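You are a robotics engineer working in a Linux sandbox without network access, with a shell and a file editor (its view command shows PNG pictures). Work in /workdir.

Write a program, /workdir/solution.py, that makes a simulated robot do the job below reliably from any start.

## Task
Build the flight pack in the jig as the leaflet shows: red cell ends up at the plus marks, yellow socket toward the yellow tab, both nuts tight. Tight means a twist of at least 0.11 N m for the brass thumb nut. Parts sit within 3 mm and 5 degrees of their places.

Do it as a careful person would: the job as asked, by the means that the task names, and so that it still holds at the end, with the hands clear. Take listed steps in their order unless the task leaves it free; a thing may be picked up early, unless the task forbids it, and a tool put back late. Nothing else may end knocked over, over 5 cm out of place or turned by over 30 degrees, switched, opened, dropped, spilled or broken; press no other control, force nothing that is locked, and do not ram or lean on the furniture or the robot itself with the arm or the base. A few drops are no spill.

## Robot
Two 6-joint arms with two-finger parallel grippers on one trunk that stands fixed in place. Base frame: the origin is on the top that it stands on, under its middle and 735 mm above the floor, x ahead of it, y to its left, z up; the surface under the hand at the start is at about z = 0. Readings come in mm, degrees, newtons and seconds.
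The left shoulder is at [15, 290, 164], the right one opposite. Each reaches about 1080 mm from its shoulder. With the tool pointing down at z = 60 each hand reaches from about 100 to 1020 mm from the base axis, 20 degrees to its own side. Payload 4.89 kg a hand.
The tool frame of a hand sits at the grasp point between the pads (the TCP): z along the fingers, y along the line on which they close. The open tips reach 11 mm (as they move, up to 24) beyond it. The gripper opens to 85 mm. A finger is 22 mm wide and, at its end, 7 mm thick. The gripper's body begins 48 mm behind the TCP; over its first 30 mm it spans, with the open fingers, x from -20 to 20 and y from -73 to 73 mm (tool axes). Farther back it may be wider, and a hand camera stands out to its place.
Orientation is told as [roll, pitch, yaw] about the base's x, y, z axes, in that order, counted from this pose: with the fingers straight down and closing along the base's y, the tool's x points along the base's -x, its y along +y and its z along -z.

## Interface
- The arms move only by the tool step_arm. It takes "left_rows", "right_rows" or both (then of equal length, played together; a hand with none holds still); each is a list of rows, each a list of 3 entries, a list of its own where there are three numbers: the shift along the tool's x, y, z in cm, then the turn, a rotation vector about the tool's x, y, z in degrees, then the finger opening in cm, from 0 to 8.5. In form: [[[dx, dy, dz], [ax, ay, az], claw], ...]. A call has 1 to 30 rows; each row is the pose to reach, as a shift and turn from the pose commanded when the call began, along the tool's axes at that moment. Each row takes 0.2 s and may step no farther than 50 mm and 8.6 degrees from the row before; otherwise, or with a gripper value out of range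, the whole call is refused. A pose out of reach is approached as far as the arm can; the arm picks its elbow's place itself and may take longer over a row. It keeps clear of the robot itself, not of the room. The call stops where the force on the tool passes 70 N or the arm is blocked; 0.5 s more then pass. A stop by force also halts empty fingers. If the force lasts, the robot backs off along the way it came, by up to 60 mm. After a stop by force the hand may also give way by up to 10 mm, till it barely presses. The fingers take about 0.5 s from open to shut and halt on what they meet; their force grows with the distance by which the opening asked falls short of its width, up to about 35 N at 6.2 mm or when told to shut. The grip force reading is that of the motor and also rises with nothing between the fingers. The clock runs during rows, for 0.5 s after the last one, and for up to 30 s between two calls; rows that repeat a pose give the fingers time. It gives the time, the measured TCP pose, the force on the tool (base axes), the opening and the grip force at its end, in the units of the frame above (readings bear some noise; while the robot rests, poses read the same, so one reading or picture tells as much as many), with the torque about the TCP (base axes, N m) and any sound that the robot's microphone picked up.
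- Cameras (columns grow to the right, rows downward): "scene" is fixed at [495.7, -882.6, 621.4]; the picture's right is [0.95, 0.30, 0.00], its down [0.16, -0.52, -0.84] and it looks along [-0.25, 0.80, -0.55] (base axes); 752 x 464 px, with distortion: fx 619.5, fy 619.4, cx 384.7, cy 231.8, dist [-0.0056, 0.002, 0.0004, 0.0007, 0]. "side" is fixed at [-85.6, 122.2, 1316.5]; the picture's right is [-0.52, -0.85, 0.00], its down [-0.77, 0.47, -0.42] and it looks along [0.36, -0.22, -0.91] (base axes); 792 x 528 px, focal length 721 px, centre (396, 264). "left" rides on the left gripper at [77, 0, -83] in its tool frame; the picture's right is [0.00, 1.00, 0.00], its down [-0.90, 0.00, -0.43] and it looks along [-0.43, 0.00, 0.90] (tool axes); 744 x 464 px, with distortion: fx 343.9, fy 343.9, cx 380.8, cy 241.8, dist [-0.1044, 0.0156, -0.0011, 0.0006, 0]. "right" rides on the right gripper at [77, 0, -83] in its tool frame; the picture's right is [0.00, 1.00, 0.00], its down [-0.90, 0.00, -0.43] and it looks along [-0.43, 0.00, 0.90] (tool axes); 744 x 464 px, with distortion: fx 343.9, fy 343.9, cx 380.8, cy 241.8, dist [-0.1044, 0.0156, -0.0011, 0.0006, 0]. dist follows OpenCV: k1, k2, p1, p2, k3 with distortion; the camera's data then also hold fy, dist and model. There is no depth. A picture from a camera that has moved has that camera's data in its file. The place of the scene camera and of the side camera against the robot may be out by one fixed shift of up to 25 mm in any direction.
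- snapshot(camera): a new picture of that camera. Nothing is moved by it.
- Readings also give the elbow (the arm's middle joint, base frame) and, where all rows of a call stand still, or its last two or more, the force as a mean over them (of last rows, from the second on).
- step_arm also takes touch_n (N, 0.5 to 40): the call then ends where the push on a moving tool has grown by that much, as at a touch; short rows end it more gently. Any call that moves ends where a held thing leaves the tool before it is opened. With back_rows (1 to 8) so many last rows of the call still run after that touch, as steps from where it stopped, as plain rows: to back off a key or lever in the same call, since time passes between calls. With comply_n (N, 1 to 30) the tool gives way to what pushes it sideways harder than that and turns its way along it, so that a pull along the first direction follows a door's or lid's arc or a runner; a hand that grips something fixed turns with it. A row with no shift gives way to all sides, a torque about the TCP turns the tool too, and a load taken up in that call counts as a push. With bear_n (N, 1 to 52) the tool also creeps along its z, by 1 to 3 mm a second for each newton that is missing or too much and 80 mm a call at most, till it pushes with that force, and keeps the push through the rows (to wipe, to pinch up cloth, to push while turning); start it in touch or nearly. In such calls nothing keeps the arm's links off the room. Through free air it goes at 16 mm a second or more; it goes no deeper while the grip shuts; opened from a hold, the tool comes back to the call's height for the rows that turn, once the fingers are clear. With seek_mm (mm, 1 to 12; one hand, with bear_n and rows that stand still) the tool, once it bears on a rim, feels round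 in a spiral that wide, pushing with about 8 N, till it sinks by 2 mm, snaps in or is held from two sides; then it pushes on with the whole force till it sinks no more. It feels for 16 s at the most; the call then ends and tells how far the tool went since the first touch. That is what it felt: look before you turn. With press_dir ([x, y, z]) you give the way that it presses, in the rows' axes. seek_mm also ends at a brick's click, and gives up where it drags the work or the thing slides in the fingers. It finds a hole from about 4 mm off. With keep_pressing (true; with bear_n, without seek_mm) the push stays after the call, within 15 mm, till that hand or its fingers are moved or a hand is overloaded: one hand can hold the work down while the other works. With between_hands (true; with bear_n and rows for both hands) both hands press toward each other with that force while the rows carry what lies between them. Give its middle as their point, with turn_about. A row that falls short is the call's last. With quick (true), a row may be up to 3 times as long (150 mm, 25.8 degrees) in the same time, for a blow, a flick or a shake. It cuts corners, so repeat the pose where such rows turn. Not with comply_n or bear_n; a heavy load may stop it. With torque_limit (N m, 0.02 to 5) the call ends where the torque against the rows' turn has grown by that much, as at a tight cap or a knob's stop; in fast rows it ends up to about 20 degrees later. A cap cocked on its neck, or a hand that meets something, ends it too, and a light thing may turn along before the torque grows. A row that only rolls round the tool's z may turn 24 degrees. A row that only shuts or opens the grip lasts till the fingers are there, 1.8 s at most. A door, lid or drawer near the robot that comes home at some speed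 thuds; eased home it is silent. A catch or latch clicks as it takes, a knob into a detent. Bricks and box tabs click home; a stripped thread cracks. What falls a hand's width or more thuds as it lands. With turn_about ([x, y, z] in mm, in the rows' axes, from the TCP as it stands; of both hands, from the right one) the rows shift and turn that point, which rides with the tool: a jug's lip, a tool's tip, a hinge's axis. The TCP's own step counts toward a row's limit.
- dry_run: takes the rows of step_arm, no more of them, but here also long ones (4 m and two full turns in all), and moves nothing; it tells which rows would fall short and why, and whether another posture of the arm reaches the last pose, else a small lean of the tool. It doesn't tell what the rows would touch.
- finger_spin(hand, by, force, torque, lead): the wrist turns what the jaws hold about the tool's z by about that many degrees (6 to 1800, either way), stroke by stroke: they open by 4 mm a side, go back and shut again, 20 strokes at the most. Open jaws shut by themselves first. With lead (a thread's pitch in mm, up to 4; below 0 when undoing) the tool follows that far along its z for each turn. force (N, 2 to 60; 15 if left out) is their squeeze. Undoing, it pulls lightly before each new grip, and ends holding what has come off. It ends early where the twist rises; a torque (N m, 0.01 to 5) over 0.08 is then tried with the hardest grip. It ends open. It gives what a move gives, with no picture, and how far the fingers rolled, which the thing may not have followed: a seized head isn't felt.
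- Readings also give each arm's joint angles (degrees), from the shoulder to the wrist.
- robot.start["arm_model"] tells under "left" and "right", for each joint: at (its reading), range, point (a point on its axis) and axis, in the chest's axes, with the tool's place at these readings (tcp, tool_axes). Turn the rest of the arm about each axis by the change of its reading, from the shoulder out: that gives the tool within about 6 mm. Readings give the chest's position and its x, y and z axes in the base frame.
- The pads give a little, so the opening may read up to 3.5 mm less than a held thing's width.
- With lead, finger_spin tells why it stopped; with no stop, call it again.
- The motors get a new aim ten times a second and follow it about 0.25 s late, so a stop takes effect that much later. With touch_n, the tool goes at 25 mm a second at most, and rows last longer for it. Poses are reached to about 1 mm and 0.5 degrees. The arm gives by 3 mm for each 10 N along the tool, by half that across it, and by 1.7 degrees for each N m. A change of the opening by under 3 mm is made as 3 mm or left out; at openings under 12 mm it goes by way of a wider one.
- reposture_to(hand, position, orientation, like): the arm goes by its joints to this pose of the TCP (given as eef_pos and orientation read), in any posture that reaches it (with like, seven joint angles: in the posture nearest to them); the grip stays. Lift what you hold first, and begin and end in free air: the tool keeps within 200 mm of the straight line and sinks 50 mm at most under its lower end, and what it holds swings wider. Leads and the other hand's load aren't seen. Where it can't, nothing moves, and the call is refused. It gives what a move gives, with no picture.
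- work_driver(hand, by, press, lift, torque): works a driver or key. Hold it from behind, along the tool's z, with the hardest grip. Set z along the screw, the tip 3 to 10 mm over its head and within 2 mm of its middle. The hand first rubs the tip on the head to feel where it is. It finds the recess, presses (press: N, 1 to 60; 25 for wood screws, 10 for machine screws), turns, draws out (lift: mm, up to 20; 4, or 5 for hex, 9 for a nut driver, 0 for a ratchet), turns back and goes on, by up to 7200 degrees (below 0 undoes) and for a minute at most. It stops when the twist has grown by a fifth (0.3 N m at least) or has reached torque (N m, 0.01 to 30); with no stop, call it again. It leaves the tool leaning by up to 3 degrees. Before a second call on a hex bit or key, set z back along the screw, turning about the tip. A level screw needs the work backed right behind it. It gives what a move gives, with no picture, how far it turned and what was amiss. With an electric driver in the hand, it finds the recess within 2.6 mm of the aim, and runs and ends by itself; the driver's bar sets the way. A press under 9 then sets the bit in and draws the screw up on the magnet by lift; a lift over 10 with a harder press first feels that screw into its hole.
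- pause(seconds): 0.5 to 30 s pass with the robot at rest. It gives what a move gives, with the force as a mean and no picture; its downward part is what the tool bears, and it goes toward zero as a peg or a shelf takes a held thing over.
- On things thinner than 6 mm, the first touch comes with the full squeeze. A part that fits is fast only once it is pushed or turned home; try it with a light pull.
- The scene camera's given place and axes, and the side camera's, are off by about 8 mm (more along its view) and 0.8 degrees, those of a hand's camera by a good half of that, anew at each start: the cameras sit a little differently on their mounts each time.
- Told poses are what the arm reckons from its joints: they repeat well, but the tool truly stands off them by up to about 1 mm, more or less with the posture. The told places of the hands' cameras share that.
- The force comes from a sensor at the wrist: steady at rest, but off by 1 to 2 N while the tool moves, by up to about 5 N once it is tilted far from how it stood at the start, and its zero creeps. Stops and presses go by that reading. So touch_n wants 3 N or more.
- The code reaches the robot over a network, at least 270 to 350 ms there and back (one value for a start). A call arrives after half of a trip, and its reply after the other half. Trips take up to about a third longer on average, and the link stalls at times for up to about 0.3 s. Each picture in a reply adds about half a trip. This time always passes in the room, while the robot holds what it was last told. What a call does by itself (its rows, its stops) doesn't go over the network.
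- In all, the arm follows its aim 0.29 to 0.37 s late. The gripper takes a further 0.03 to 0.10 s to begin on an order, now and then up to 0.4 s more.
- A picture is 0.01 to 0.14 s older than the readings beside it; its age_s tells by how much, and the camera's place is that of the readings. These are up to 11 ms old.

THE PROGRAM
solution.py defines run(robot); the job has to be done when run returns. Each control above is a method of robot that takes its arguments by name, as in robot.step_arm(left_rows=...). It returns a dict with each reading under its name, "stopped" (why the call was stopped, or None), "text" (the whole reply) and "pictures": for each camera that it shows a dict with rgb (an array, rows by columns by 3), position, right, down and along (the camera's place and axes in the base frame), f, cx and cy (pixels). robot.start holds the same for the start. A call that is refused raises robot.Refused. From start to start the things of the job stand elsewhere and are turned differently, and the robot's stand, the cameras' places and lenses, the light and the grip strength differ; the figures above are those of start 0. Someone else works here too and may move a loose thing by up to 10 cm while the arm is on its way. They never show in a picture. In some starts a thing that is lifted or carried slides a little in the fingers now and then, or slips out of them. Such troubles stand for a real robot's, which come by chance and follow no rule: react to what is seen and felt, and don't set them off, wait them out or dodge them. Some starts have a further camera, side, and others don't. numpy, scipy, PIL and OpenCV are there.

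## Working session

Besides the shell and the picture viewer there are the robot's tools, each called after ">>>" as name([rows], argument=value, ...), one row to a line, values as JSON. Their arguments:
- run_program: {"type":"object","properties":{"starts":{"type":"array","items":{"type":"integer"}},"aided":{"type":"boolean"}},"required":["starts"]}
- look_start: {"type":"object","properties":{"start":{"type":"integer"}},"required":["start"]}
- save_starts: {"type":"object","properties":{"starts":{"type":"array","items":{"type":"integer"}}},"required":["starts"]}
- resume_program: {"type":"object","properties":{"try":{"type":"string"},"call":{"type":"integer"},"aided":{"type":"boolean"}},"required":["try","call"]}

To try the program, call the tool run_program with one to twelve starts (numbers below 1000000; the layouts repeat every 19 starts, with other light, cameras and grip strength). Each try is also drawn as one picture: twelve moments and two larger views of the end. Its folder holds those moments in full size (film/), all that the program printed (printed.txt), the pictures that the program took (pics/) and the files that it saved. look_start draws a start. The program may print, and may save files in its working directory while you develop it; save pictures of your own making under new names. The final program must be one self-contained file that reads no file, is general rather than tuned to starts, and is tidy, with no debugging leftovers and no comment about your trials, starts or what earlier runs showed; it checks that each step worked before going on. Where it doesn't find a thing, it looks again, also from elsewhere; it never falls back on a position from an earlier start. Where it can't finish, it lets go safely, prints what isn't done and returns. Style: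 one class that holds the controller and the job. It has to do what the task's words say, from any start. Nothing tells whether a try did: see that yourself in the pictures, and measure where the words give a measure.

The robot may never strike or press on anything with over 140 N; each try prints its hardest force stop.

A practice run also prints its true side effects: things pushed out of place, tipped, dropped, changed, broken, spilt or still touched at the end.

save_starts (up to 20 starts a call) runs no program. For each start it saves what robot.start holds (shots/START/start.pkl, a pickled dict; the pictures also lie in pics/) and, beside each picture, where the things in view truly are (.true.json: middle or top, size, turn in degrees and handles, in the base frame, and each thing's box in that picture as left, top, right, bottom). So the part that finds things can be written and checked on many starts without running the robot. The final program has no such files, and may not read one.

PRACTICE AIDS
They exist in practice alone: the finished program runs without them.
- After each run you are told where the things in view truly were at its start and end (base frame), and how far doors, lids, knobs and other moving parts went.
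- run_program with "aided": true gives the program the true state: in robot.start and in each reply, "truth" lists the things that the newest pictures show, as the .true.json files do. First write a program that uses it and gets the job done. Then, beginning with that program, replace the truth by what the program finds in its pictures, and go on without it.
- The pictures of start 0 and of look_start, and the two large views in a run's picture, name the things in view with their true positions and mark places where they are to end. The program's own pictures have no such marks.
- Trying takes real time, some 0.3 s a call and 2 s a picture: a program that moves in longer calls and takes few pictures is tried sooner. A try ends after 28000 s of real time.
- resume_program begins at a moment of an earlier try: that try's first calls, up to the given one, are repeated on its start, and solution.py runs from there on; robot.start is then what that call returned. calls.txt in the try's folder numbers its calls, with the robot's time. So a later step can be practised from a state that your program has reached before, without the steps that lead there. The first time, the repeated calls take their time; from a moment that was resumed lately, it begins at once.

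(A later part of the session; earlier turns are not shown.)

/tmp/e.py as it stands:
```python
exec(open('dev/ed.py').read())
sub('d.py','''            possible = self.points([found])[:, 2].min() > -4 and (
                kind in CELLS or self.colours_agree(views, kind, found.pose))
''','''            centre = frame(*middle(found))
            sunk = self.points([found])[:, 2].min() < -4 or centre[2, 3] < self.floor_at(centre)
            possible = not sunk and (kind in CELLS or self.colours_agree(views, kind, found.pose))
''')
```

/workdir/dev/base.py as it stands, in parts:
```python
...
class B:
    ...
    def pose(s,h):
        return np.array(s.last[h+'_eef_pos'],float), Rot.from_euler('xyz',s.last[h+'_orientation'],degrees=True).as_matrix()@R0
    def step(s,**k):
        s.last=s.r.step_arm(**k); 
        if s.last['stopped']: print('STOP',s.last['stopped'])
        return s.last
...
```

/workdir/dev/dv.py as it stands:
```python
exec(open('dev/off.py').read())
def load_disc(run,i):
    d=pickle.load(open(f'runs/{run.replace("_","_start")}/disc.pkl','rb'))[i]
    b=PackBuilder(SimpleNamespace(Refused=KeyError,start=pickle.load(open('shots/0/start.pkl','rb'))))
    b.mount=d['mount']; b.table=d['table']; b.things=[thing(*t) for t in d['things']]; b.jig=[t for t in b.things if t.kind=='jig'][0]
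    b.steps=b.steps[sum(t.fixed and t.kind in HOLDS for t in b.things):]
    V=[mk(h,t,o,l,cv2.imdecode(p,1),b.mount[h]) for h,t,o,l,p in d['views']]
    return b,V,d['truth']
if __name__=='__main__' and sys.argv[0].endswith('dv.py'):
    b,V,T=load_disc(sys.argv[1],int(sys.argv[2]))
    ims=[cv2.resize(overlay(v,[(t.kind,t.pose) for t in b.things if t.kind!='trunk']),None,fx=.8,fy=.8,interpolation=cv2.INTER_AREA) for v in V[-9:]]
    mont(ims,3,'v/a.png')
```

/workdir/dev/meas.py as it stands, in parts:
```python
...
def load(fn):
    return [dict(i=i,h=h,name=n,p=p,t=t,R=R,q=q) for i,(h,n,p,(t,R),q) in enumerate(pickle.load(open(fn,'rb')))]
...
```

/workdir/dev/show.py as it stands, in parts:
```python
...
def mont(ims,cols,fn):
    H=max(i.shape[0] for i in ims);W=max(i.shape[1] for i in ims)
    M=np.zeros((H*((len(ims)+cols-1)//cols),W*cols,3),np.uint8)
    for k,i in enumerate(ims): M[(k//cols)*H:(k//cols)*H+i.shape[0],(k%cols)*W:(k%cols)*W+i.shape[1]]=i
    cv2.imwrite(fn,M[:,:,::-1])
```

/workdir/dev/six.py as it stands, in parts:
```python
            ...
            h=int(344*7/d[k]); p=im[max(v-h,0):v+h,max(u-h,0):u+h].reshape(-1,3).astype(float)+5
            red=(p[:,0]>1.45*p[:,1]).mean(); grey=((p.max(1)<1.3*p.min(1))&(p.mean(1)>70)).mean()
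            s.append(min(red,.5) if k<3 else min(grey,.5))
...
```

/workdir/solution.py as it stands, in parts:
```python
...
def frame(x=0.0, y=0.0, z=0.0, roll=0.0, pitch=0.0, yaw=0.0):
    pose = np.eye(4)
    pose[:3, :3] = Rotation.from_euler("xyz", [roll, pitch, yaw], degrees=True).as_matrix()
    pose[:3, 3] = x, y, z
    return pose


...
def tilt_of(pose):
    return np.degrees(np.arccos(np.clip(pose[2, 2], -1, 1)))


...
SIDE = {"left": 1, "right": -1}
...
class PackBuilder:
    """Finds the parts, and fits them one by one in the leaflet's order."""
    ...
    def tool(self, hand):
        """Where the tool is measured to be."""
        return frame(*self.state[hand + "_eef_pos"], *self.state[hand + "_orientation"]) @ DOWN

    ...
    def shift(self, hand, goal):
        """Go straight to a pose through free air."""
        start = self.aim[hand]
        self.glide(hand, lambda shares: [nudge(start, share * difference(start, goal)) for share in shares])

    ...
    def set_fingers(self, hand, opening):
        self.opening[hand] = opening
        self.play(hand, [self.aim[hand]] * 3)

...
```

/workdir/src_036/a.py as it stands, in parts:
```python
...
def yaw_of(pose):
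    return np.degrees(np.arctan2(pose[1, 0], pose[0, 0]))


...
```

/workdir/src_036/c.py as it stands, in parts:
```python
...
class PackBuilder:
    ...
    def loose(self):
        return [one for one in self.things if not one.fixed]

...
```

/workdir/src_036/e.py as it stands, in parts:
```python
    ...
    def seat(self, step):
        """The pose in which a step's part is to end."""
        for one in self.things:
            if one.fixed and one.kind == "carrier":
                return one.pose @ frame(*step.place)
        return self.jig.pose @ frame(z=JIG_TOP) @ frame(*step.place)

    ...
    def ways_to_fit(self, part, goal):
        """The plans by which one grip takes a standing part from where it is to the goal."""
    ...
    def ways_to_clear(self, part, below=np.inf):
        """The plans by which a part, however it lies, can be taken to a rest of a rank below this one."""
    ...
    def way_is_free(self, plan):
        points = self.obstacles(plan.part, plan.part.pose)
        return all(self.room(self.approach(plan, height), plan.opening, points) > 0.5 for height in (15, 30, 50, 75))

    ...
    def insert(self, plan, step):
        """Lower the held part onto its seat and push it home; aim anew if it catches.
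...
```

```bash
cd /workdir; cp final_v1.py solution.py; cat >> solution.py <<'EOF'


def run(robot):
    am={'left':{'point':[[60.0,420.0,0.0]]},'right':{'point':[[60.0,-420.0,0.0]]}}
    class R:
        start=dict(robot.start,arm_model=am); Refused=robot.Refused
        def __getattr__(s,k): return getattr(robot,k)
    b=PackBuilder(R()); h=min(SIDE,key=lambda h:b.tool(h)[2,3]); np.set_printoptions(precision=1,suppress=True)
    def tell(t): print(t,h,b.tool(h)[:3,3],round(180-tilt_of(b.tool(h))),'open',b.state[h+'_opening'],'grip',b.state[h+'_finger_force'],'F',b.state[h+'_ft_force'])
    tell('start'); b.set_fingers(h,0); tell('closed')
    for z in (12,50,60):
        b.shift(h,frame(z=z)@b.aim[h]); tell('lift')
EOF
```

```text
(no output)
```

>>> resume_program(try="037_start4001", call=154)

```text
start 4001: the program ran to its end; ended at 367 s after 4 calls; force stops 0; side effects: flight cell1 is still touched; picture: runs/038_start4001/film.png
truly, at the start (base frame, mm): black cell carrier middle [157.0, -301.0, 49.0], turned 157.0 degrees; green contact board middle [494.0, -152.0, 8.0], turned -46.0 degrees; orange pack cover middle [478.0, -306.0, 38.0], turned -91.0 degrees; green lithium cell middle [345.0, 279.0, 10.0], turned -2.0 degrees; green lithium cell middle [325.0, 166.0, 40.0], turned -45.0 degrees; green lithium cell middle [487.0, 176.0, 35.0], turned 63.0 degrees; green lithium cell middle [321.0, 114.0, 40.0], turned 55.0 degrees; green lithium cell middle [380.0, 276.0, 10.0], turned -1.0 degrees; green lithium cell middle [381.0, 109.0, 40.0], turned 155.0 degrees; brass thumb nut middle [316.0, -76.0, 9.0], turned -80.0 degrees; brass thumb nut middle [247.0, -15.0, 9.0], turned -167.0 degrees; leaflet middle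 [701.0, -30.0, 133.0], turned -94.0 degrees; blue cell stand middle [355.0, 164.0, 12.0], turned -95.0 degrees
truly, at the end (base frame, mm): black cell carrier middle [380.0, -56.0, 61.0], turned -90.0 degrees; green contact board middle [494.0, -152.0, 8.0], turned -46.0 degrees; orange pack cover middle [478.0, -306.0, 38.0], turned -91.0 degrees; green lithium cell middle [345.0, 279.0, 10.0], turned -2.0 degrees; green lithium cell middle [511.0, 221.0, 133.0], turned -38.0 degrees; green lithium cell middle [393.0, -51.0, 52.0], turned 35.0 degrees; green lithium cell middle [321.0, 114.0, 40.0], turned 55.0 degrees; green lithium cell middle [380.0, 276.0, 10.0], turned -1.0 degrees; green lithium cell middle [381.0, 109.0, 40.0], turned 155.0 degrees; brass thumb nut middle [316.0, -76.0, 9.0], turned -80.0 degrees; brass thumb nut middle [247.0, -15.0, 9.0], turned -167.0 degrees; blue cell stand middle [355.0, 164.0, 12.0], turned -95.0 degrees; leaflet middle [701.0, -30.0, 133.0], turned -94.0 degrees
start left [506.1 214.2  25.6] 45 open 36.9 grip 0.1 F [0.8, 1.5, 1.4]
closed left [506.2 214.2  25.6] 45 open 21.1 grip 31.3 F [1.0, 1.2, 1.4]
lift left [506.1 214.1  37.5] 45 open 21.1 grip 30.1 F [0.0, 1.1, 0.1]
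lift left [505.9 214.5  87.3] 45 open 21.1 grip 30.9 F [0.4, 0.9, -0.1]
lift left [506.  214.2 147.8] 45 open 21.1 grip 31.1 F [0.9, 2.0, 0.2]
```

>>> resume_program(try="037_start4001", call=195)

```text
start 4001: the program ran to its end; ended at 478 s after 4 calls; force stops 0; side effects: none; picture: runs/039_start4001/film.png
truly, at the start (base frame, mm): black cell carrier middle [157.0, -301.0, 49.0], turned 157.0 degrees; green contact board middle [494.0, -152.0, 8.0], turned -46.0 degrees; orange pack cover middle [478.0, -306.0, 38.0], turned -91.0 degrees; green lithium cell middle [345.0, 279.0, 10.0], turned -2.0 degrees; green lithium cell middle [325.0, 166.0, 40.0], turned -45.0 degrees; green lithium cell middle [487.0, 176.0, 35.0], turned 63.0 degrees; green lithium cell middle [321.0, 114.0, 40.0], turned 55.0 degrees; green lithium cell middle [380.0, 276.0, 10.0], turned -1.0 degrees; green lithium cell middle [381.0, 109.0, 40.0], turned 155.0 degrees; brass thumb nut middle [316.0, -76.0, 9.0], turned -80.0 degrees; brass thumb nut middle [247.0, -15.0, 9.0], turned -167.0 degrees; leaflet middle [701.0, -30.0, 133.0], turned -94.0 degrees; blue cell stand middle [355.0, 164.0, 12.0], turned -95.0 degrees
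truly, at the end (base frame, mm): black cell carrier middle [380.0, -56.0, 61.0], turned -90.0 degrees; green contact board middle [494.0, -152.0, 8.0], turned -46.0 degrees; orange pack cover middle [478.0, -306.0, 38.0], turned -91.0 degrees; green lithium cell middle [345.0, 279.0, 10.0], turned -2.0 degrees; green lithium cell middle [419.0, 179.0, 14.0], turned 67.0 degrees; green lithium cell middle [393.0, -51.0, 52.0], turned 35.0 degrees; green lithium cell middle [321.0, 114.0, 40.0], turned 55.0 degrees; green lithium cell middle [380.0, 276.0, 10.0], turned -1.0 degrees; green lithium cell middle [381.0, 109.0, 40.0], turned 155.0 degrees; brass thumb nut middle [316.0, -76.0, 9.0], turned -80.0 degrees; brass thumb nut middle [247.0, -15.0, 9.0], turned -167.0 degrees; blue cell stand middle [355.0, 164.0, 12.0], turned -95.0 degrees; leaflet middle [701.0, -30.0, 133.0], turned -94.0 degrees
start right [460.   97.3  28.9] 30 open 36.9 grip 0.0 F [0.2, 0.3, 1.2]
closed right [460.   97.3  28.8] 30 open 0.0 grip 25.5 F [0.0, 0.6, 1.3]
lift right [460.4  97.   40.7] 30 open 0.0 grip 24.7 F [-0.2, 0.2, 0.2]
lift right [460.8  97.   90.8] 30 open 0.0 grip 24.9 F [-0.1, 0.7, 0.0]
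lift right [460.5  97.2 150.8] 30 open 0.0 grip 24.4 F [-0.1, 0.5, 0.3]
```

```bash
cd /workdir; cp final_v1.py solution.py; tail -3 solution.py
```

```text
def run(robot):
    PackBuilder(robot).build()
```

```bash
cd /workdir; cmp solution.py final_v1.py && echo "solution.py is the final build"; tail -4 solution.py; ls runs | tail -4
```

```text
solution.py is the final build


def run(robot):
    PackBuilder(robot).build()
037_start4007
037_start4008
038_start4001
039_start4001
```

```bash
cd /workdir; sed -i 's/red=(p\[:,0\]>1.45\*p\[:,1\]).mean()/red=((p[:,0]>1.45*p[:,1])\&(p[:,2]>.8*p[:,1])).mean()/' dev/six.py; python3 dev/six.py 037_3999:330:0 037_4000:380:-150 037_4001:380:-50 037_4002:380:-50 037_4003:330:0 037_4004:380:50 037_4005:380:50 037_4006:330:50 037_4007:380:-100 037_4008:380:50
```

```text
(no output)
```

View /workdir/v/a.png

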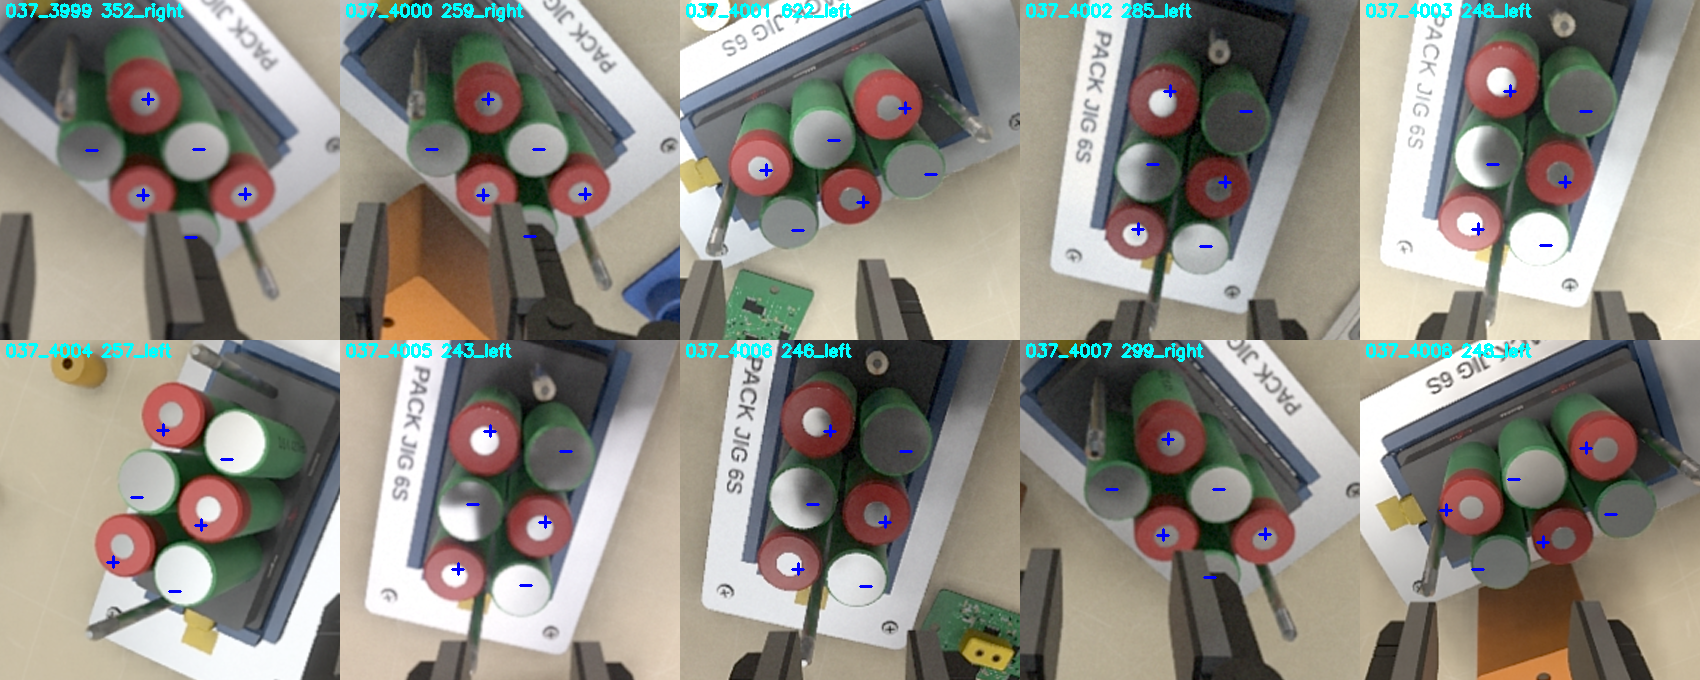

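>>> run_program(starts=[4009,4010,4011,4012,4013,4014,4015,4016,4017,4020])

```text
start 4009: the program ran to its end; ended at 1028 s after 364 calls; force stops 0; side effects: none; picture: runs/040_start4009/film.png
truly, at the start (base frame, mm): black cell carrier middle [288.0, -265.0, 49.0], turned 127.0 degrees; green contact board middle [149.0, -167.0, 8.0], turned 29.0 degrees; orange pack cover middle [431.0, -348.0, 38.0], turned -137.0 degrees; green lithium cell middle [151.0, 109.0, 35.0], turned 49.0 degrees; green lithium cell middle [290.0, 135.0, 40.0], turned -40.0 degrees; green lithium cell middle [344.0, 160.0, 40.0], turned 89.0 degrees; green lithium cell middle [290.0, 83.0, 40.0], turned 60.0 degrees; green lithium cell middle [419.0, 198.0, 35.0], turned -68.0 degrees; green lithium cell middle [350.0, 83.0, 40.0], turned 160.0 degrees; brass thumb nut middle [91.0, -58.0, 9.0], turned -19.0 degrees; brass thumb nut middle [204.0, -83.0, 9.0], turned 125.0 degrees; leaflet middle [623.0, -3.0, 133.0], turned -82.0 degrees; blue cell stand middle [320.0, 135.0, 12.0], turned -90.0 degrees
truly, at the end (base frame, mm): black cell carrier middle [330.0, -106.0, 61.0], turned -91.0 degrees; green contact board middle [330.0, -100.0, 95.0], turned -91.0 degrees; orange pack cover middle [330.0, -100.0, 61.0], turned -91.0 degrees; green lithium cell middle [341.0, -100.0, 52.0], turned 62.0 degrees; green lithium cell middle [341.0, -77.0, 52.0], turned -57.0 degrees; green lithium cell middle [319.0, -77.0, 52.0], turned 41.0 degrees; green lithium cell middle [319.0, -100.0, 52.0], turned 85.0 degrees; green lithium cell middle [318.0, -124.0, 52.0], turned -160.0 degrees; green lithium cell middle [341.0, -124.0, 52.0], turned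 159.0 degrees; brass thumb nut middle [330.0, -144.0, 108.0], turned -105.0 degrees; brass thumb nut middle [330.0, -57.0, 108.0], turned 132.0 degrees
While fitting the nut: the nut is not where it was seen.
The pack is built and both nuts are tight.

start 4010: the program ran to its end; ended at 1299 s after 465 calls; force stops 0; side effects: none; picture: runs/040_start4010/film.png
truly, at the start (base frame, mm): black cell carrier middle [137.0, -144.0, 49.0], turned -170.0 degrees; green contact board middle [455.0, -191.0, 8.0], turned 135.0 degrees; orange pack cover middle [390.0, -352.0, 38.0], turned 61.0 degrees; green lithium cell middle [348.0, 289.0, 35.0], turned 43.0 degrees; green lithium cell middle [255.0, 123.0, 40.0], turned -42.0 degrees; green lithium cell middle [470.0, 106.0, 35.0], turned -76.0 degrees; green lithium cell middle [253.0, 71.0, 40.0], turned 58.0 degrees; green lithium cell middle [324.0, 231.0, 10.0], turned 177.0 degrees; green lithium cell middle [313.0, 69.0, 40.0], turned 158.0 degrees; brass thumb nut middle [261.0, -88.0, 9.0], turned -151.0 degrees; brass thumb nut middle [189.0, -36.0, 9.0], turned -123.0 degrees; leaflet middle [639.0, -102.0, 133.0], turned -94.0 degrees; blue cell stand middle [285.0, 122.0, 12.0], turned -92.0 degrees
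truly, at the end (base frame, mm): black cell carrier middle [330.0, -105.0, 61.0], turned -90.0 degrees; green contact board middle [330.0, -100.0, 95.0], turned -90.0 degrees; orange pack cover middle [330.0, -100.0, 61.0], turned -90.0 degrees; green lithium cell middle [341.0, -100.0, 52.0], turned 5.0 degrees; green lithium cell middle [342.0, -77.0, 52.0], turned -43.0 degrees; green lithium cell middle [319.0, -76.0, 52.0], turned -124.0 degrees; green lithium cell middle [318.0, -100.0, 52.0], turned 73.0 degrees; green lithium cell middle [318.0, -123.0, 52.0], turned -169.0 degrees; green lithium cell middle [341.0, -123.0, 52.0], turned 159.0 degrees; brass thumb nut middle [330.0, -143.0, 108.0], turned -148.0 degrees; brass thumb nut middle [330.0, -56.0, 108.0], turned -149.0 degrees
While fitting the nut: the nut is not where it was seen.
While fitting the nut: the nut is not where it was seen.
While fitting the nut: the nut is not where it was seen.
The pack is built and both nuts are tight.

start 4011: the program ran to its end; ended at 1077 s after 363 calls; force stops 0; side effects: none; picture: runs/040_start4011/film.png
truly, at the start (base frame, mm): black cell carrier middle [253.0, -117.0, 49.0], turned 7.0 degrees; green contact board middle [227.0, -223.0, 8.0], turned 70.0 degrees; orange pack cover middle [548.0, -292.0, 38.0], turned 173.0 degrees; green lithium cell middle [221.0, 408.0, 35.0], turned 132.0 degrees; green lithium cell middle [217.0, 292.0, 40.0], turned -50.0 degrees; green lithium cell middle [276.0, 281.0, 40.0], turned 0.0 degrees; green lithium cell middle [207.0, 241.0, 40.0], turned 50.0 degrees; green lithium cell middle [473.0, 413.0, 35.0], turned -58.0 degrees; green lithium cell middle [266.0, 230.0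, 40.0], turned 150.0 degrees; brass thumb nut middle [276.0, 36.0, 9.0], turned 171.0 degrees; brass thumb nut middle [320.0, -49.0, 9.0], turned 70.0 degrees; leaflet middle [609.0, 157.0, 133.0], turned -87.0 degrees
truly, at the end (base frame, mm): black cell carrier middle [380.0, 44.0, 61.0], turned -90.0 degrees; green contact board middle [380.0, 50.0, 95.0], turned -90.0 degrees; orange pack cover middle [381.0, 50.0, 61.0], turned -90.0 degrees; green lithium cell middle [369.0, 27.0, 52.0], turned 142.0 degrees; green lithium cell middle [368.0, 50.0, 52.0], turned -139.0 degrees; green lithium cell middle [392.0, 50.0, 52.0], turned -36.0 degrees; green lithium cell middle [392.0, 27.0, 52.0], turned -7.0 degrees; green lithium cell middle [368.0, 73.0, 52.0], turned -143.0 degrees; green lithium cell middle [392.0, 73.0, 52.0], turned 138.0 degrees; brass thumb nut middle [380.0, 93.0, 108.0], turned 163.0 degrees; brass thumb nut middle [380.0, 6.0, 108.0], turned 50.0 degrees
While fitting the cover: the cover is not where it was seen.
The pack is built and both nuts are tight.

start 4012: the program ran to its end; ended at 975 s after 318 calls; force stops 0; side effects: none; picture: runs/040_start4012/film.png
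truly, at the start (base frame, mm): black cell carrier middle [227.0, -222.0, 49.0], turned -61.0 degrees; green contact board middle [426.0, -455.0, 8.0], turned -142.0 degrees; orange pack cover middle [358.0, -276.0, 38.0], turned 22.0 degrees; green lithium cell middle [174.0, 155.0, 35.0], turned 172.0 degrees; green lithium cell middle [304.0, 101.0, 40.0], turned -62.0 degrees; green lithium cell middle [360.0, 79.0, 40.0], turned -12.0 degrees; green lithium cell middle [285.0, 53.0, 40.0], turned 38.0 degrees; green lithium cell middle [544.0, 119.0, 35.0], turned 135.0 degrees; green lithium cell middle [340.0, 30.0, 40.0], turned 138.0 degrees; brass thumb nut middle [214.0, -26.0, 9.0], turned 3.0 degrees; brass thumb nut middle [164.0, 15.0, 9.0], turned -101.0 degrees; leaflet middle [628.0, -153.0, 133.0], turned -92.0 degrees; blue cell stand middle [332.0, 90.0, 12.0], turned -112.0 degrees
truly, at the end (base frame, mm): black cell carrier middle [330.0, -105.0, 61.0], turned -90.0 degrees; green contact board middle [330.0, -100.0, 95.0], turned -91.0 degrees; orange pack cover middle [330.0, -100.0, 61.0], turned -90.0 degrees; green lithium cell middle [341.0, -100.0, 52.0], turned 172.0 degrees; green lithium cell middle [342.0, -77.0, 52.0], turned -79.0 degrees; green lithium cell middle [319.0, -76.0, 52.0], turned -56.0 degrees; green lithium cell middle [318.0, -100.0, 52.0], turned 64.0 degrees; green lithium cell middle [319.0, -123.0, 52.0], turned 169.0 degrees; green lithium cell middle [342.0, -123.0, 52.0], turned 139.0 degrees; brass thumb nut middle [330.0, -56.0, 108.0], turned -34.0 degrees; brass thumb nut middle [330.0, -143.0, 108.0], turned -153.0 degrees
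The pack is built and both nuts are tight.

start 4013: the program ran to its end; ended at 1211 s after 429 calls; force stops 0; side effects: none; picture: runs/040_start4013/film.png
truly, at the start (base frame, mm): black cell carrier middle [108.0, -136.0, 49.0], turned -88.0 degrees; green contact board middle [292.0, -225.0, 8.0], turned 132.0 degrees; orange pack cover middle [469.0, -186.0, 38.0], turned 135.0 degrees; green lithium cell middle [426.0, 334.0, 35.0], turned 106.0 degrees; green lithium cell middle [270.0, 183.0, 40.0], turned -25.0 degrees; green lithium cell middle [524.0, 139.0, 35.0], turned -49.0 degrees; green lithium cell middle [284.0, 133.0, 40.0], turned 75.0 degrees; green lithium cell middle [403.0, 239.0, 35.0], turned -155.0 degrees; green lithium cell middle [342.0, 148.0, 40.0], turned 175.0 degrees; brass thumb nut middle [215.0, 38.0, 9.0], turned 98.0 degrees; brass thumb nut middle [247.0, -107.0, 9.0], turned -56.0 degrees; leaflet middle [675.0, -12.0, 133.0], turned -88.0 degrees
truly, at the end (base frame, mm): black cell carrier middle [380.0, -55.0, 61.0], turned -90.0 degrees; green contact board middle [380.0, -50.0, 95.0], turned -90.0 degrees; orange pack cover middle [380.0, -50.0, 61.0], turned -90.0 degrees; green lithium cell middle [392.0, -50.0, 52.0], turned 59.0 degrees; green lithium cell middle [391.0, -27.0, 52.0], turned -55.0 degrees; green lithium cell middle [369.0, -73.0, 52.0], turned -139.0 degrees; green lithium cell middle [369.0, -50.0, 52.0], turned 57.0 degrees; green lithium cell middle [369.0, -27.0, 52.0], turned 145.0 degrees; green lithium cell middle [392.0, -73.0, 52.0], turned 138.0 degrees; brass thumb nut middle [380.0, -93.0, 108.0], turned 52.0 degrees; brass thumb nut middle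 [380.0, -6.0, 108.0], turned -74.0 degrees
While fitting the red-up cell: the red-up cell has slipped out of the fingers.
While fitting the board: the board is not where it was seen.
The pack is built and both nuts are tight.

start 4014: the program ran to its end; ended at 985 s after 336 calls; force stops 0; side effects: none; picture: runs/040_start4014/film.png
truly, at the start (base frame, mm): black cell carrier middle [123.0, -185.0, 49.0], turned -167.0 degrees; green contact board middle [433.0, -153.0, 8.0], turned -17.0 degrees; orange pack cover middle [282.0, -183.0, 38.0], turned -89.0 degrees; green lithium cell middle [254.0, 445.0, 35.0], turned -128.0 degrees; green lithium cell middle [233.0, 299.0, 40.0], turned -38.0 degrees; green lithium cell middle [478.0, 361.0, 35.0], turned 130.0 degrees; green lithium cell middle [235.0, 247.0, 40.0], turned 62.0 degrees; green lithium cell middle [360.0, 359.0, 35.0], turned -48.0 degrees; green lithium cell middle [295.0, 249.0, 40.0], turned 162.0 degrees; brass thumb nut middle [195.0, 107.0, 9.0], turned -155.0 degrees; brass thumb nut middle [315.0, 61.0, 9.0], turned -136.0 degrees; leaflet middle [650.0, 4.0, 133.0], turned -79.0 degrees; blue cell stand middle [263.0, 300.0, 12.0], turned -88.0 degrees
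truly, at the end (base frame, mm): black cell carrier middle [380.0, 45.0, 61.0], turned -91.0 degrees; green contact board middle [380.0, 50.0, 95.0], turned -91.0 degrees; orange pack cover middle [380.0, 51.0, 61.0], turned -91.0 degrees; green lithium cell middle [368.0, 27.0, 52.0], turned -62.0 degrees; green lithium cell middle [391.0, 27.0, 52.0], turned -125.0 degrees; green lithium cell middle [368.0, 73.0, 52.0], turned 49.0 degrees; green lithium cell middle [368.0, 50.0, 52.0], turned 33.0 degrees; green lithium cell middle [391.0, 50.0, 52.0], turned -102.0 degrees; green lithium cell middle [392.0, 73.0, 52.0], turned 139.0 degrees; brass thumb nut middle [380.0, 94.0, 108.0], turned -162.0 degrees; brass thumb nut middle [380.0, 7.0, 108.0], turned -168.0 degrees
The pack is built and both nuts are tight.

start 4015: the program ran to its end; ended at 1173 s after 413 calls; force stops 0; side effects: none; picture: runs/040_start4015/film.png
truly, at the start (base frame, mm): black cell carrier middle [105.0, -144.0, 49.0], turned 103.0 degrees; green contact board middle [271.0, -176.0, 8.0], turned 15.0 degrees; orange pack cover middle [376.0, -217.0, 38.0], turned 91.0 degrees; green lithium cell middle [178.0, 165.0, 35.0], turned 165.0 degrees; green lithium cell middle [306.0, 160.0, 40.0], turned -39.0 degrees; green lithium cell middle [502.0, 142.0, 35.0], turned 54.0 degrees; green lithium cell middle [308.0, 108.0, 40.0], turned 61.0 degrees; green lithium cell middle [542.0, 239.0, 35.0], turned -27.0 degrees; green lithium cell middle [368.0, 109.0, 40.0], turned 161.0 degrees; brass thumb nut middle [261.0, 57.0, 9.0], turned 155.0 degrees; brass thumb nut middle [302.0, 6.0, 9.0], turned -111.0 degrees; leaflet middle [660.0, -158.0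, 133.0], turned -75.0 degrees; blue cell stand middle [336.0, 161.0, 12.0], turned -89.0 degrees
truly, at the end (base frame, mm): black cell carrier middle [380.0, -56.0, 61.0], turned -90.0 degrees; green contact board middle [380.0, -50.0, 95.0], turned -90.0 degrees; orange pack cover middle [380.0, -50.0, 61.0], turned -90.0 degrees; green lithium cell middle [392.0, -50.0, 52.0], turned 154.0 degrees; green lithium cell middle [392.0, -27.0, 52.0], turned -55.0 degrees; green lithium cell middle [368.0, -73.0, 52.0], turned -38.0 degrees; green lithium cell middle [368.0, -50.0, 52.0], turned 55.0 degrees; green lithium cell middle [368.0, -27.0, 52.0], turned -96.0 degrees; green lithium cell middle [392.0, -73.0, 52.0], turned 114.0 degrees; brass thumb nut middle [380.0, -7.0, 108.0], turned 133.0 degrees; brass thumb nut middle [380.0, -94.0, 108.0], turned -107.0 degrees
While fitting the red-down cell: the red-down cell has slipped out of the fingers.
While fitting the nut: the nut is not where it was seen.
The pack is built and both nuts are tight.

start 4016: the program ran to its end; ended at 1251 s after 448 calls; force stops 0; side effects: none; picture: runs/040_start4016/film.png
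truly, at the start (base frame, mm): black cell carrier middle [202.0, 81.0, 49.0], turned 126.0 degrees; green contact board middle [371.0, -157.0, 8.0], turned 155.0 degrees; orange pack cover middle [570.0, -241.0, 38.0], turned -62.0 degrees; green lithium cell middle [278.0, 325.0, 40.0], turned -126.0 degrees; green lithium cell middle [247.0, 282.0, 40.0], turned -76.0 degrees; green lithium cell middle [434.0, 179.0, 35.0], turned 72.0 degrees; green lithium cell middle [217.0, 240.0, 40.0], turned 24.0 degrees; green lithium cell middle [493.0, 299.0, 35.0], turned -59.0 degrees; green lithium cell middle [265.0, 205.0, 40.0], turned 124.0 degrees; brass thumb nut middle [386.0, 180.0, 9.0], turned 17.0 degrees; brass thumb nut middle [313.0, 144.0, 9.0], turned 53.0 degrees; leaflet middle [694.0, 132.0, 133.0], turned -85.0 degrees; blue cell stand middle [271.0, 265.0, 12.0], turned -126.0 degrees
truly, at the end (base frame, mm): black cell carrier middle [380.0, 44.0, 61.0], turned -91.0 degrees; green contact board middle [380.0, 50.0, 95.0], turned -91.0 degrees; orange pack cover middle [380.0, 50.0, 61.0], turned -91.0 degrees; green lithium cell middle [368.0, 27.0, 52.0], turned 115.0 degrees; green lithium cell middle [368.0, 50.0, 52.0], turned 175.0 degrees; green lithium cell middle [391.0, 50.0, 52.0], turned 38.0 degrees; green lithium cell middle [391.0, 27.0, 52.0], turned -36.0 degrees; green lithium cell middle [368.0, 73.0, 52.0], turned -131.0 degrees; green lithium cell middle [392.0, 73.0, 52.0], turned 133.0 degrees; brass thumb nut middle [380.0, 6.0, 108.0], turned 27.0 degrees; brass thumb nut middle [380.0, 93.0, 108.0], turned 28.0 degrees
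While fitting the carrier: the carrier has slipped out of the fingers.
While fitting the red-up cell: the red-up cell has slipped out of the fingers.
While fitting the red-down cell: the red-down cell has slipped out of the fingers.
The pack is built and both nuts are tight.

start 4017: the program ran to its end; ended at 953 s after 325 calls; force stops 0; side effects: none; picture: runs/040_start4017/film.png
truly, at the start (base frame, mm): black cell carrier middle [225.0, -266.0, 49.0], turned -98.0 degrees; green contact board middle [439.0, -321.0, 8.0], turned -115.0 degrees; orange pack cover middle [518.0, -476.0, 38.0], turned 61.0 degrees; green lithium cell middle [443.0, 192.0, 35.0], turned 155.0 degrees; green lithium cell middle [340.0, 85.0, 40.0], turned -40.0 degrees; green lithium cell middle [506.0, -44.0, 35.0], turned 26.0 degrees; green lithium cell middle [340.0, 33.0, 40.0], turned 60.0 degrees; green lithium cell middle [481.0, 16.0, 35.0], turned -167.0 degrees; green lithium cell middle [400.0, 33.0, 40.0], turned 160.0 degrees; brass thumb nut middle [262.0, -136.0, 9.0], turned 91.0 degrees; brass thumb nut middle [286.0, -97.0, 9.0], turned -91.0 degrees; blue cell stand middle [370.0, 85.0, 12.0], turned -90.0 degrees; leaflet middle [718.0, -89.0, 133.0], turned -90.0 degrees
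truly, at the end (base frame, mm): black cell carrier middle [380.0, -156.0, 61.0], turned -91.0 degrees; green contact board middle [380.0, -150.0, 95.0], turned -90.0 degrees; orange pack cover middle [380.0, -150.0, 61.0], turned -91.0 degrees; green lithium cell middle [368.0, -127.0, 52.0], turned 96.0 degrees; green lithium cell middle [391.0, -173.0, 52.0], turned -34.0 degrees; green lithium cell middle [391.0, -150.0, 52.0], turned 42.0 degrees; green lithium cell middle [391.0, -127.0, 52.0], turned 117.0 degrees; green lithium cell middle [368.0, -174.0, 52.0], turned -136.0 degrees; green lithium cell middle [368.0, -150.0, 52.0], turned -162.0 degrees; brass thumb nut middle [380.0, -107.0, 108.0], turned 73.0 degrees; brass thumb nut middle [380.0, -194.0, 108.0], turned -132.0 degrees
The pack is built and both nuts are tight.

start 4020: the program ran to its end; ended at 1236 s after 439 calls; force stops 0; side effects: none; picture: runs/040_start4020/film.png
truly, at the start (base frame, mm): black cell carrier middle [157.0, -301.0, 49.0], turned 157.0 degrees; green contact board middle [494.0, -152.0, 8.0], turned -46.0 degrees; orange pack cover middle [478.0, -306.0, 38.0], turned -91.0 degrees; green lithium cell middle [345.0, 279.0, 10.0], turned -2.0 degrees; green lithium cell middle [325.0, 166.0, 40.0], turned -45.0 degrees; green lithium cell middle [487.0, 176.0, 35.0], turned 63.0 degrees; green lithium cell middle [321.0, 114.0, 40.0], turned 55.0 degrees; green lithium cell middle [380.0, 276.0, 10.0], turned -1.0 degrees; green lithium cell middle [381.0, 109.0, 40.0], turned 155.0 degrees; brass thumb nut middle [316.0, -76.0, 9.0], turned -80.0 degrees; brass thumb nut middle [247.0, -15.0, 9.0], turned -167.0 degrees; leaflet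 middle [701.0, -30.0, 133.0], turned -94.0 degrees; blue cell stand middle [355.0, 164.0, 12.0], turned -95.0 degrees
truly, at the end (base frame, mm): black cell carrier middle [380.0, -56.0, 61.0], turned -90.0 degrees; green contact board middle [380.0, -51.0, 95.0], turned -90.0 degrees; orange pack cover middle [380.0, -50.0, 61.0], turned -90.0 degrees; green lithium cell middle [368.0, -74.0, 52.0], turned 172.0 degrees; green lithium cell middle [391.0, -73.0, 52.0], turned -131.0 degrees; green lithium cell middle [392.0, -50.0, 52.0], turned 35.0 degrees; green lithium cell middle [391.0, -27.0, 52.0], turned 33.0 degrees; green lithium cell middle [368.0, -27.0, 52.0], turned 17.0 degrees; green lithium cell middle [368.0, -51.0, 52.0], turned 147.0 degrees; brass thumb nut middle [380.0, -94.0, 108.0], turned -136.0 degrees; brass thumb nut middle [380.0, -7.0, 108.0], turned 163.0 degrees
The pack is built and both nuts are tight.
```

```bash
cd /workdir; python3 dev/six.py 040_4009:330:-100 040_4010:330:-100 040_4011:380:50 040_4012:330:-100 040_4013:380:-50 040_4014:380:50 040_4015:380:-50 040_4016:380:50 040_4017:380:-150 040_4020:380:-50; cp v/a.png v/b.png
python3 - <<'EOF'
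import glob,json,cv2,sys,numpy as np
sys.path.insert(0,'/workdir/dev'); from show import mont
ims=[]
for f in sorted(glob.glob('/workdir/runs/040_start4010/pics/*_[lr]*.json')):
    c=json.load(open(f)); n=int(f.split('/')[-1][:3])
    if n>330 and c['position'][2]<160:
        im=cv2.resize(cv2.imread(f[:-4]+'png')[...,::-1],None,fx=.5,fy=.5,interpolation=cv2.INTER_AREA); cv2.putText(im,f"{n} {c['position']}",(3,12),0,.45,(0,0,255),1); ims.append(im)
print(len(ims)); mont(ims[:12],4,'/workdir/v/a.png')
EOF
```

```text
6
```

View /workdir/v/b.png

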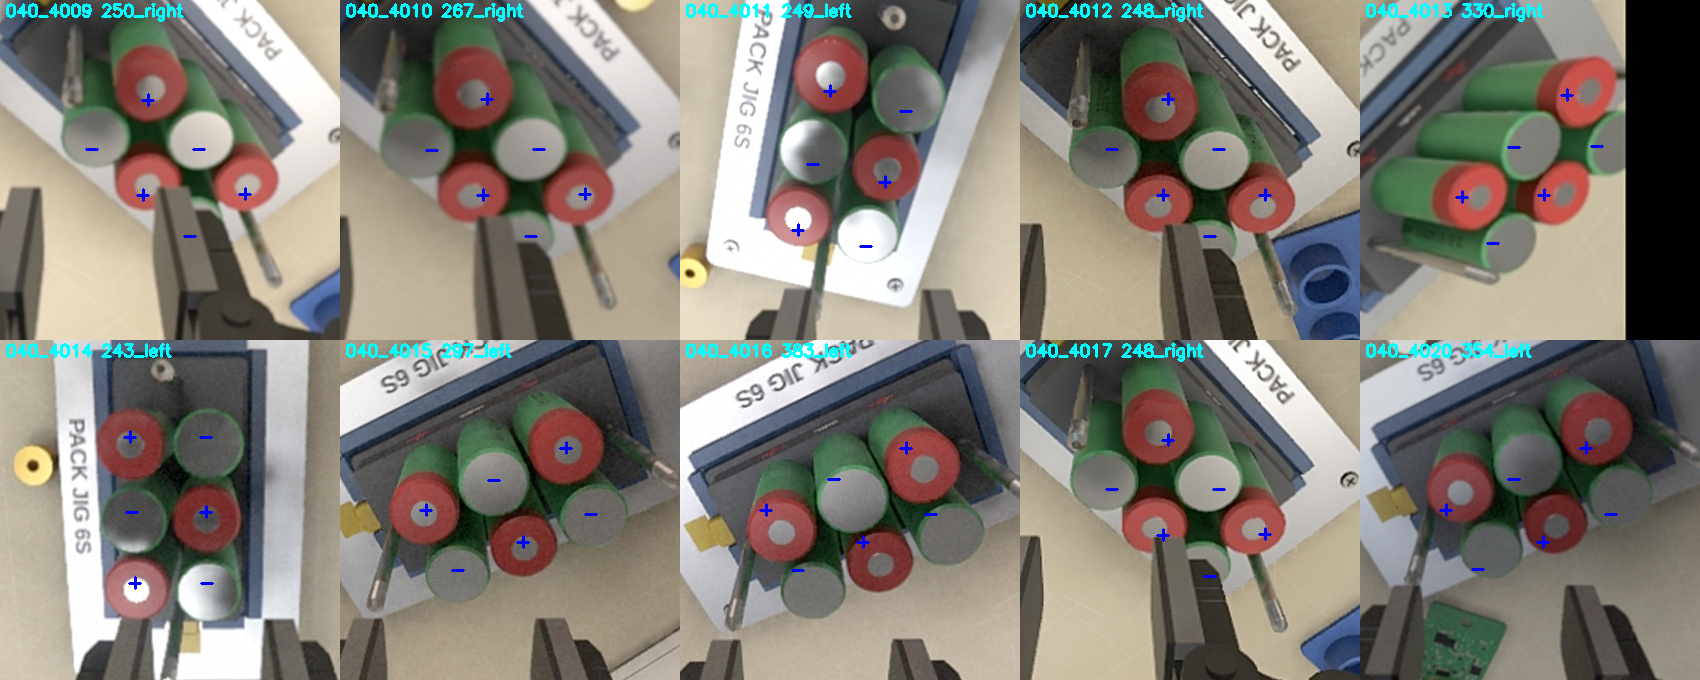

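View /workdir/v/a.png

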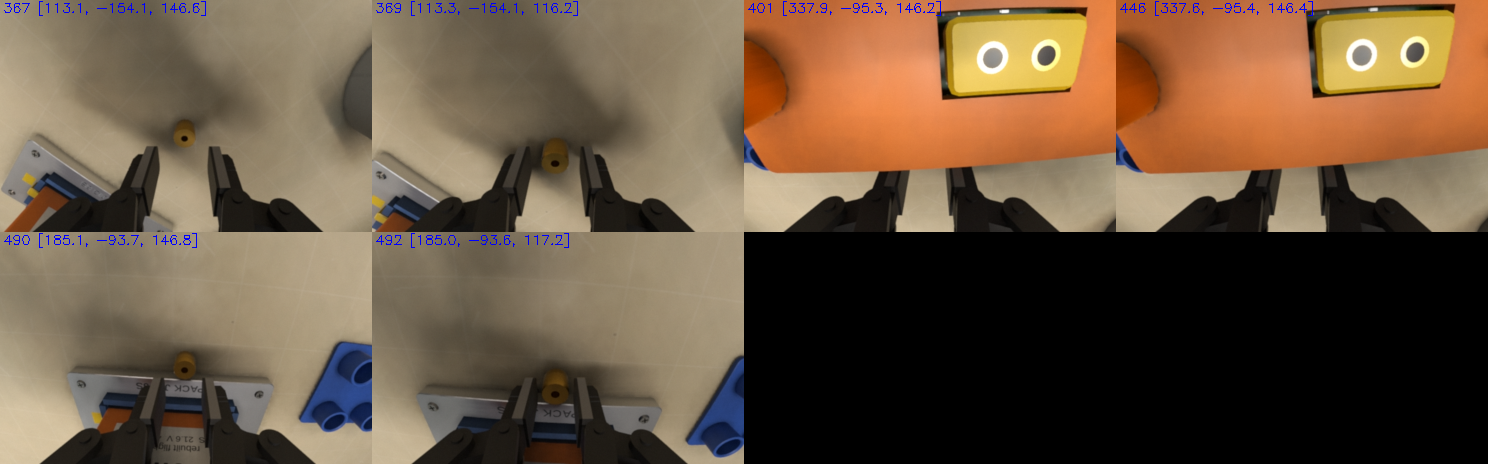

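```bash
cd /workdir; cat > dev/t17.py <<'EOF'
exec(open('dev/dv.py').read())
b,V,T=load_disc('036_3003',6); part=b.loose()[0]; step=b.steps[0]; goal=frame(z=step.rest)@b.seat(step)
for dx in (-1,0,.7,1.5):
    part.pose=frame(261.3+dx,-87.8)
    for spin in (0,4,8,11):
        part.pose=frame(261.3+dx,-87.8,yaw=spin)
        P=sorted(b.ways_to_fit(part,goal),key=lambda p:p.cost)
        print(dx,spin,[(p.hand[0],round(p.cost),round(yaw_of(part.pose@p.grip)),p.opening,b.way_is_free(p)) for p in P[:6]],'clear:',len(list(b.ways_to_clear(part))))
EOF
python3 dev/t17.py; grep -n "def way_is_free" -A6 src/e.py; grep -n "def choose" -A22 src/e.py
```

```text
-1 0 [('r', 23, 180, 33.0, True), ('r', 23, 180, 25.0, True), ('r', 24, 0, 33.0, True), ('r', 25, 0, 25.0, True), ('l', 27, 180, 33.0, True), ('l', 28, 180, 25.0, True)] clear: 108
-1 4 [('r', 26, -176, 25.0, True), ('r', 28, -176, 33.0, True), ('l', 30, -176, 25.0, True), ('l', 32, -176, 33.0, True), ('r', 32, 4, 33.0, True), ('r', 32, 4, 25.0, True)] clear: 98
-1 8 [('r', 34, -7, 25.0, True), ('r', 35, -172, 25.0, True), ('r', 37, -7, 33.0, True), ('l', 38, -7, 25.0, True), ('l', 40, -172, 25.0, True), ('l', 41, -7, 33.0, True)] clear: 56
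-1 11 [('r', 28, -4, 25.0, True), ('r', 29, -4, 33.0, True), ('l', 32, -4, 25.0, True), ('r', 32, 176, 33.0, True), ('r', 32, 176, 25.0, True), ('l', 32, -4, 33.0, True)] clear: 40
0 0 [('r', 25, 180, 25.0, True), ('r', 25, 180, 33.0, True), ('r', 27, 0, 25.0, True), ('r', 27, 0, 33.0, True), ('l', 29, 180, 25.0, True), ('l', 29, 180, 33.0, True)] clear: 90
0 4 [('r', 32, -176, 25.0, True), ('r', 34, 4, 25.0, True), ('r', 35, -176, 33.0, True), ('l', 36, -176, 25.0, True), ('r', 37, 4, 33.0, True), ('l', 37, 4, 25.0, True)] clear: 80
0 8 [] clear: 32
0 11 [('r', 33, -4, 25.0, True), ('r', 35, -4, 33.0, True), ('l', 37, -4, 25.0, True), ('l', 39, -4, 33.0, True)] clear: 36
0.7 0 [('r', 28, 180, 25.0, True), ('r', 28, 180, 33.0, True), ('r', 30, 0, 25.0, True), ('r', 30, 0, 33.0, True), ('l', 32, 180, 25.0, True), ('l', 32, 180, 33.0, True)] clear: 84
0.7 4 [] clear: 40
0.7 8 [] clear: 32
0.7 11 [] clear: 28
1.5 0 [('r', 34, 180, 25.0, True), ('r', 34, 180, 33.0, True), ('r', 36, 0, 25.0, True), ('r', 36, 0, 33.0, True), ('l', 39, 180, 25.0, True), ('l', 39, 180, 33.0, True)] clear: 72
1.5 4 [] clear: 22
1.5 8 [] clear: 28
1.5 11 [] clear: 28
129:    def way_is_free(self, plan):
130-        points = self.obstacles(plan.part, plan.part.pose)
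131-        return all(self.room(self.approach(plan, height), plan.opening, points) > 0.5 for height in (15, 30, 50, 75))
132-
133-    def choose(self, plans, ends_well):
134-        """The roomiest and plainest of the plans that an arm can carry out; those like failed ones come last."""
135-        def cost(plan):
133:    def choose(self, plans, ends_well):
134-        """The roomiest and plainest of the plans that an arm can carry out; those like failed ones come last."""
135-        def cost(plan):
136-            return plan.cost + 30 * sum(norm(difference(failed, plan.part.pose @ plan.grip)) < 45
137-                                        for failed in self.failed_picks)
138-
139-        tried = {hand: [] for hand in SIDE}
140-        for plan in sorted(plans, key=cost):
141-            pose, known = plan.part.pose @ plan.grip, tried[plan.hand]
142-            if len(known) < 50 and all(norm(difference(pose, other)) > 12 for other in known) \
143-                    and self.way_is_free(plan):
144-                known.append(pose)
145-                self.take_over(plan.hand)
146-                if self.in_reach(plan.hand, pose) and ends_well(plan):
147-                    self.note('plan', plan.part.kind, plan.hand, plan.part.pose[:3, 3], 'tilt', round(180 - tilt_of(plan.part.pose @ plan.grip)), 'lean', round(180 - tilt_of(plan.grip)), 'at', plan.grip[:3, 3], 'open', plan.opening, 'cost', float(plan.cost), len(known))
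148-                    return plan
149-        return None
150-
151-    def plan_step(self, step, parts):
152-        goal = frame(z=step.rest) @ self.seat(step)
153-        return self.choose([plan for part in parts for plan in self.ways_to_fit(part, goal)],
154-                           lambda plan: self.in_reach(plan.hand, goal @ plan.turn @ plan.grip))
155-
```

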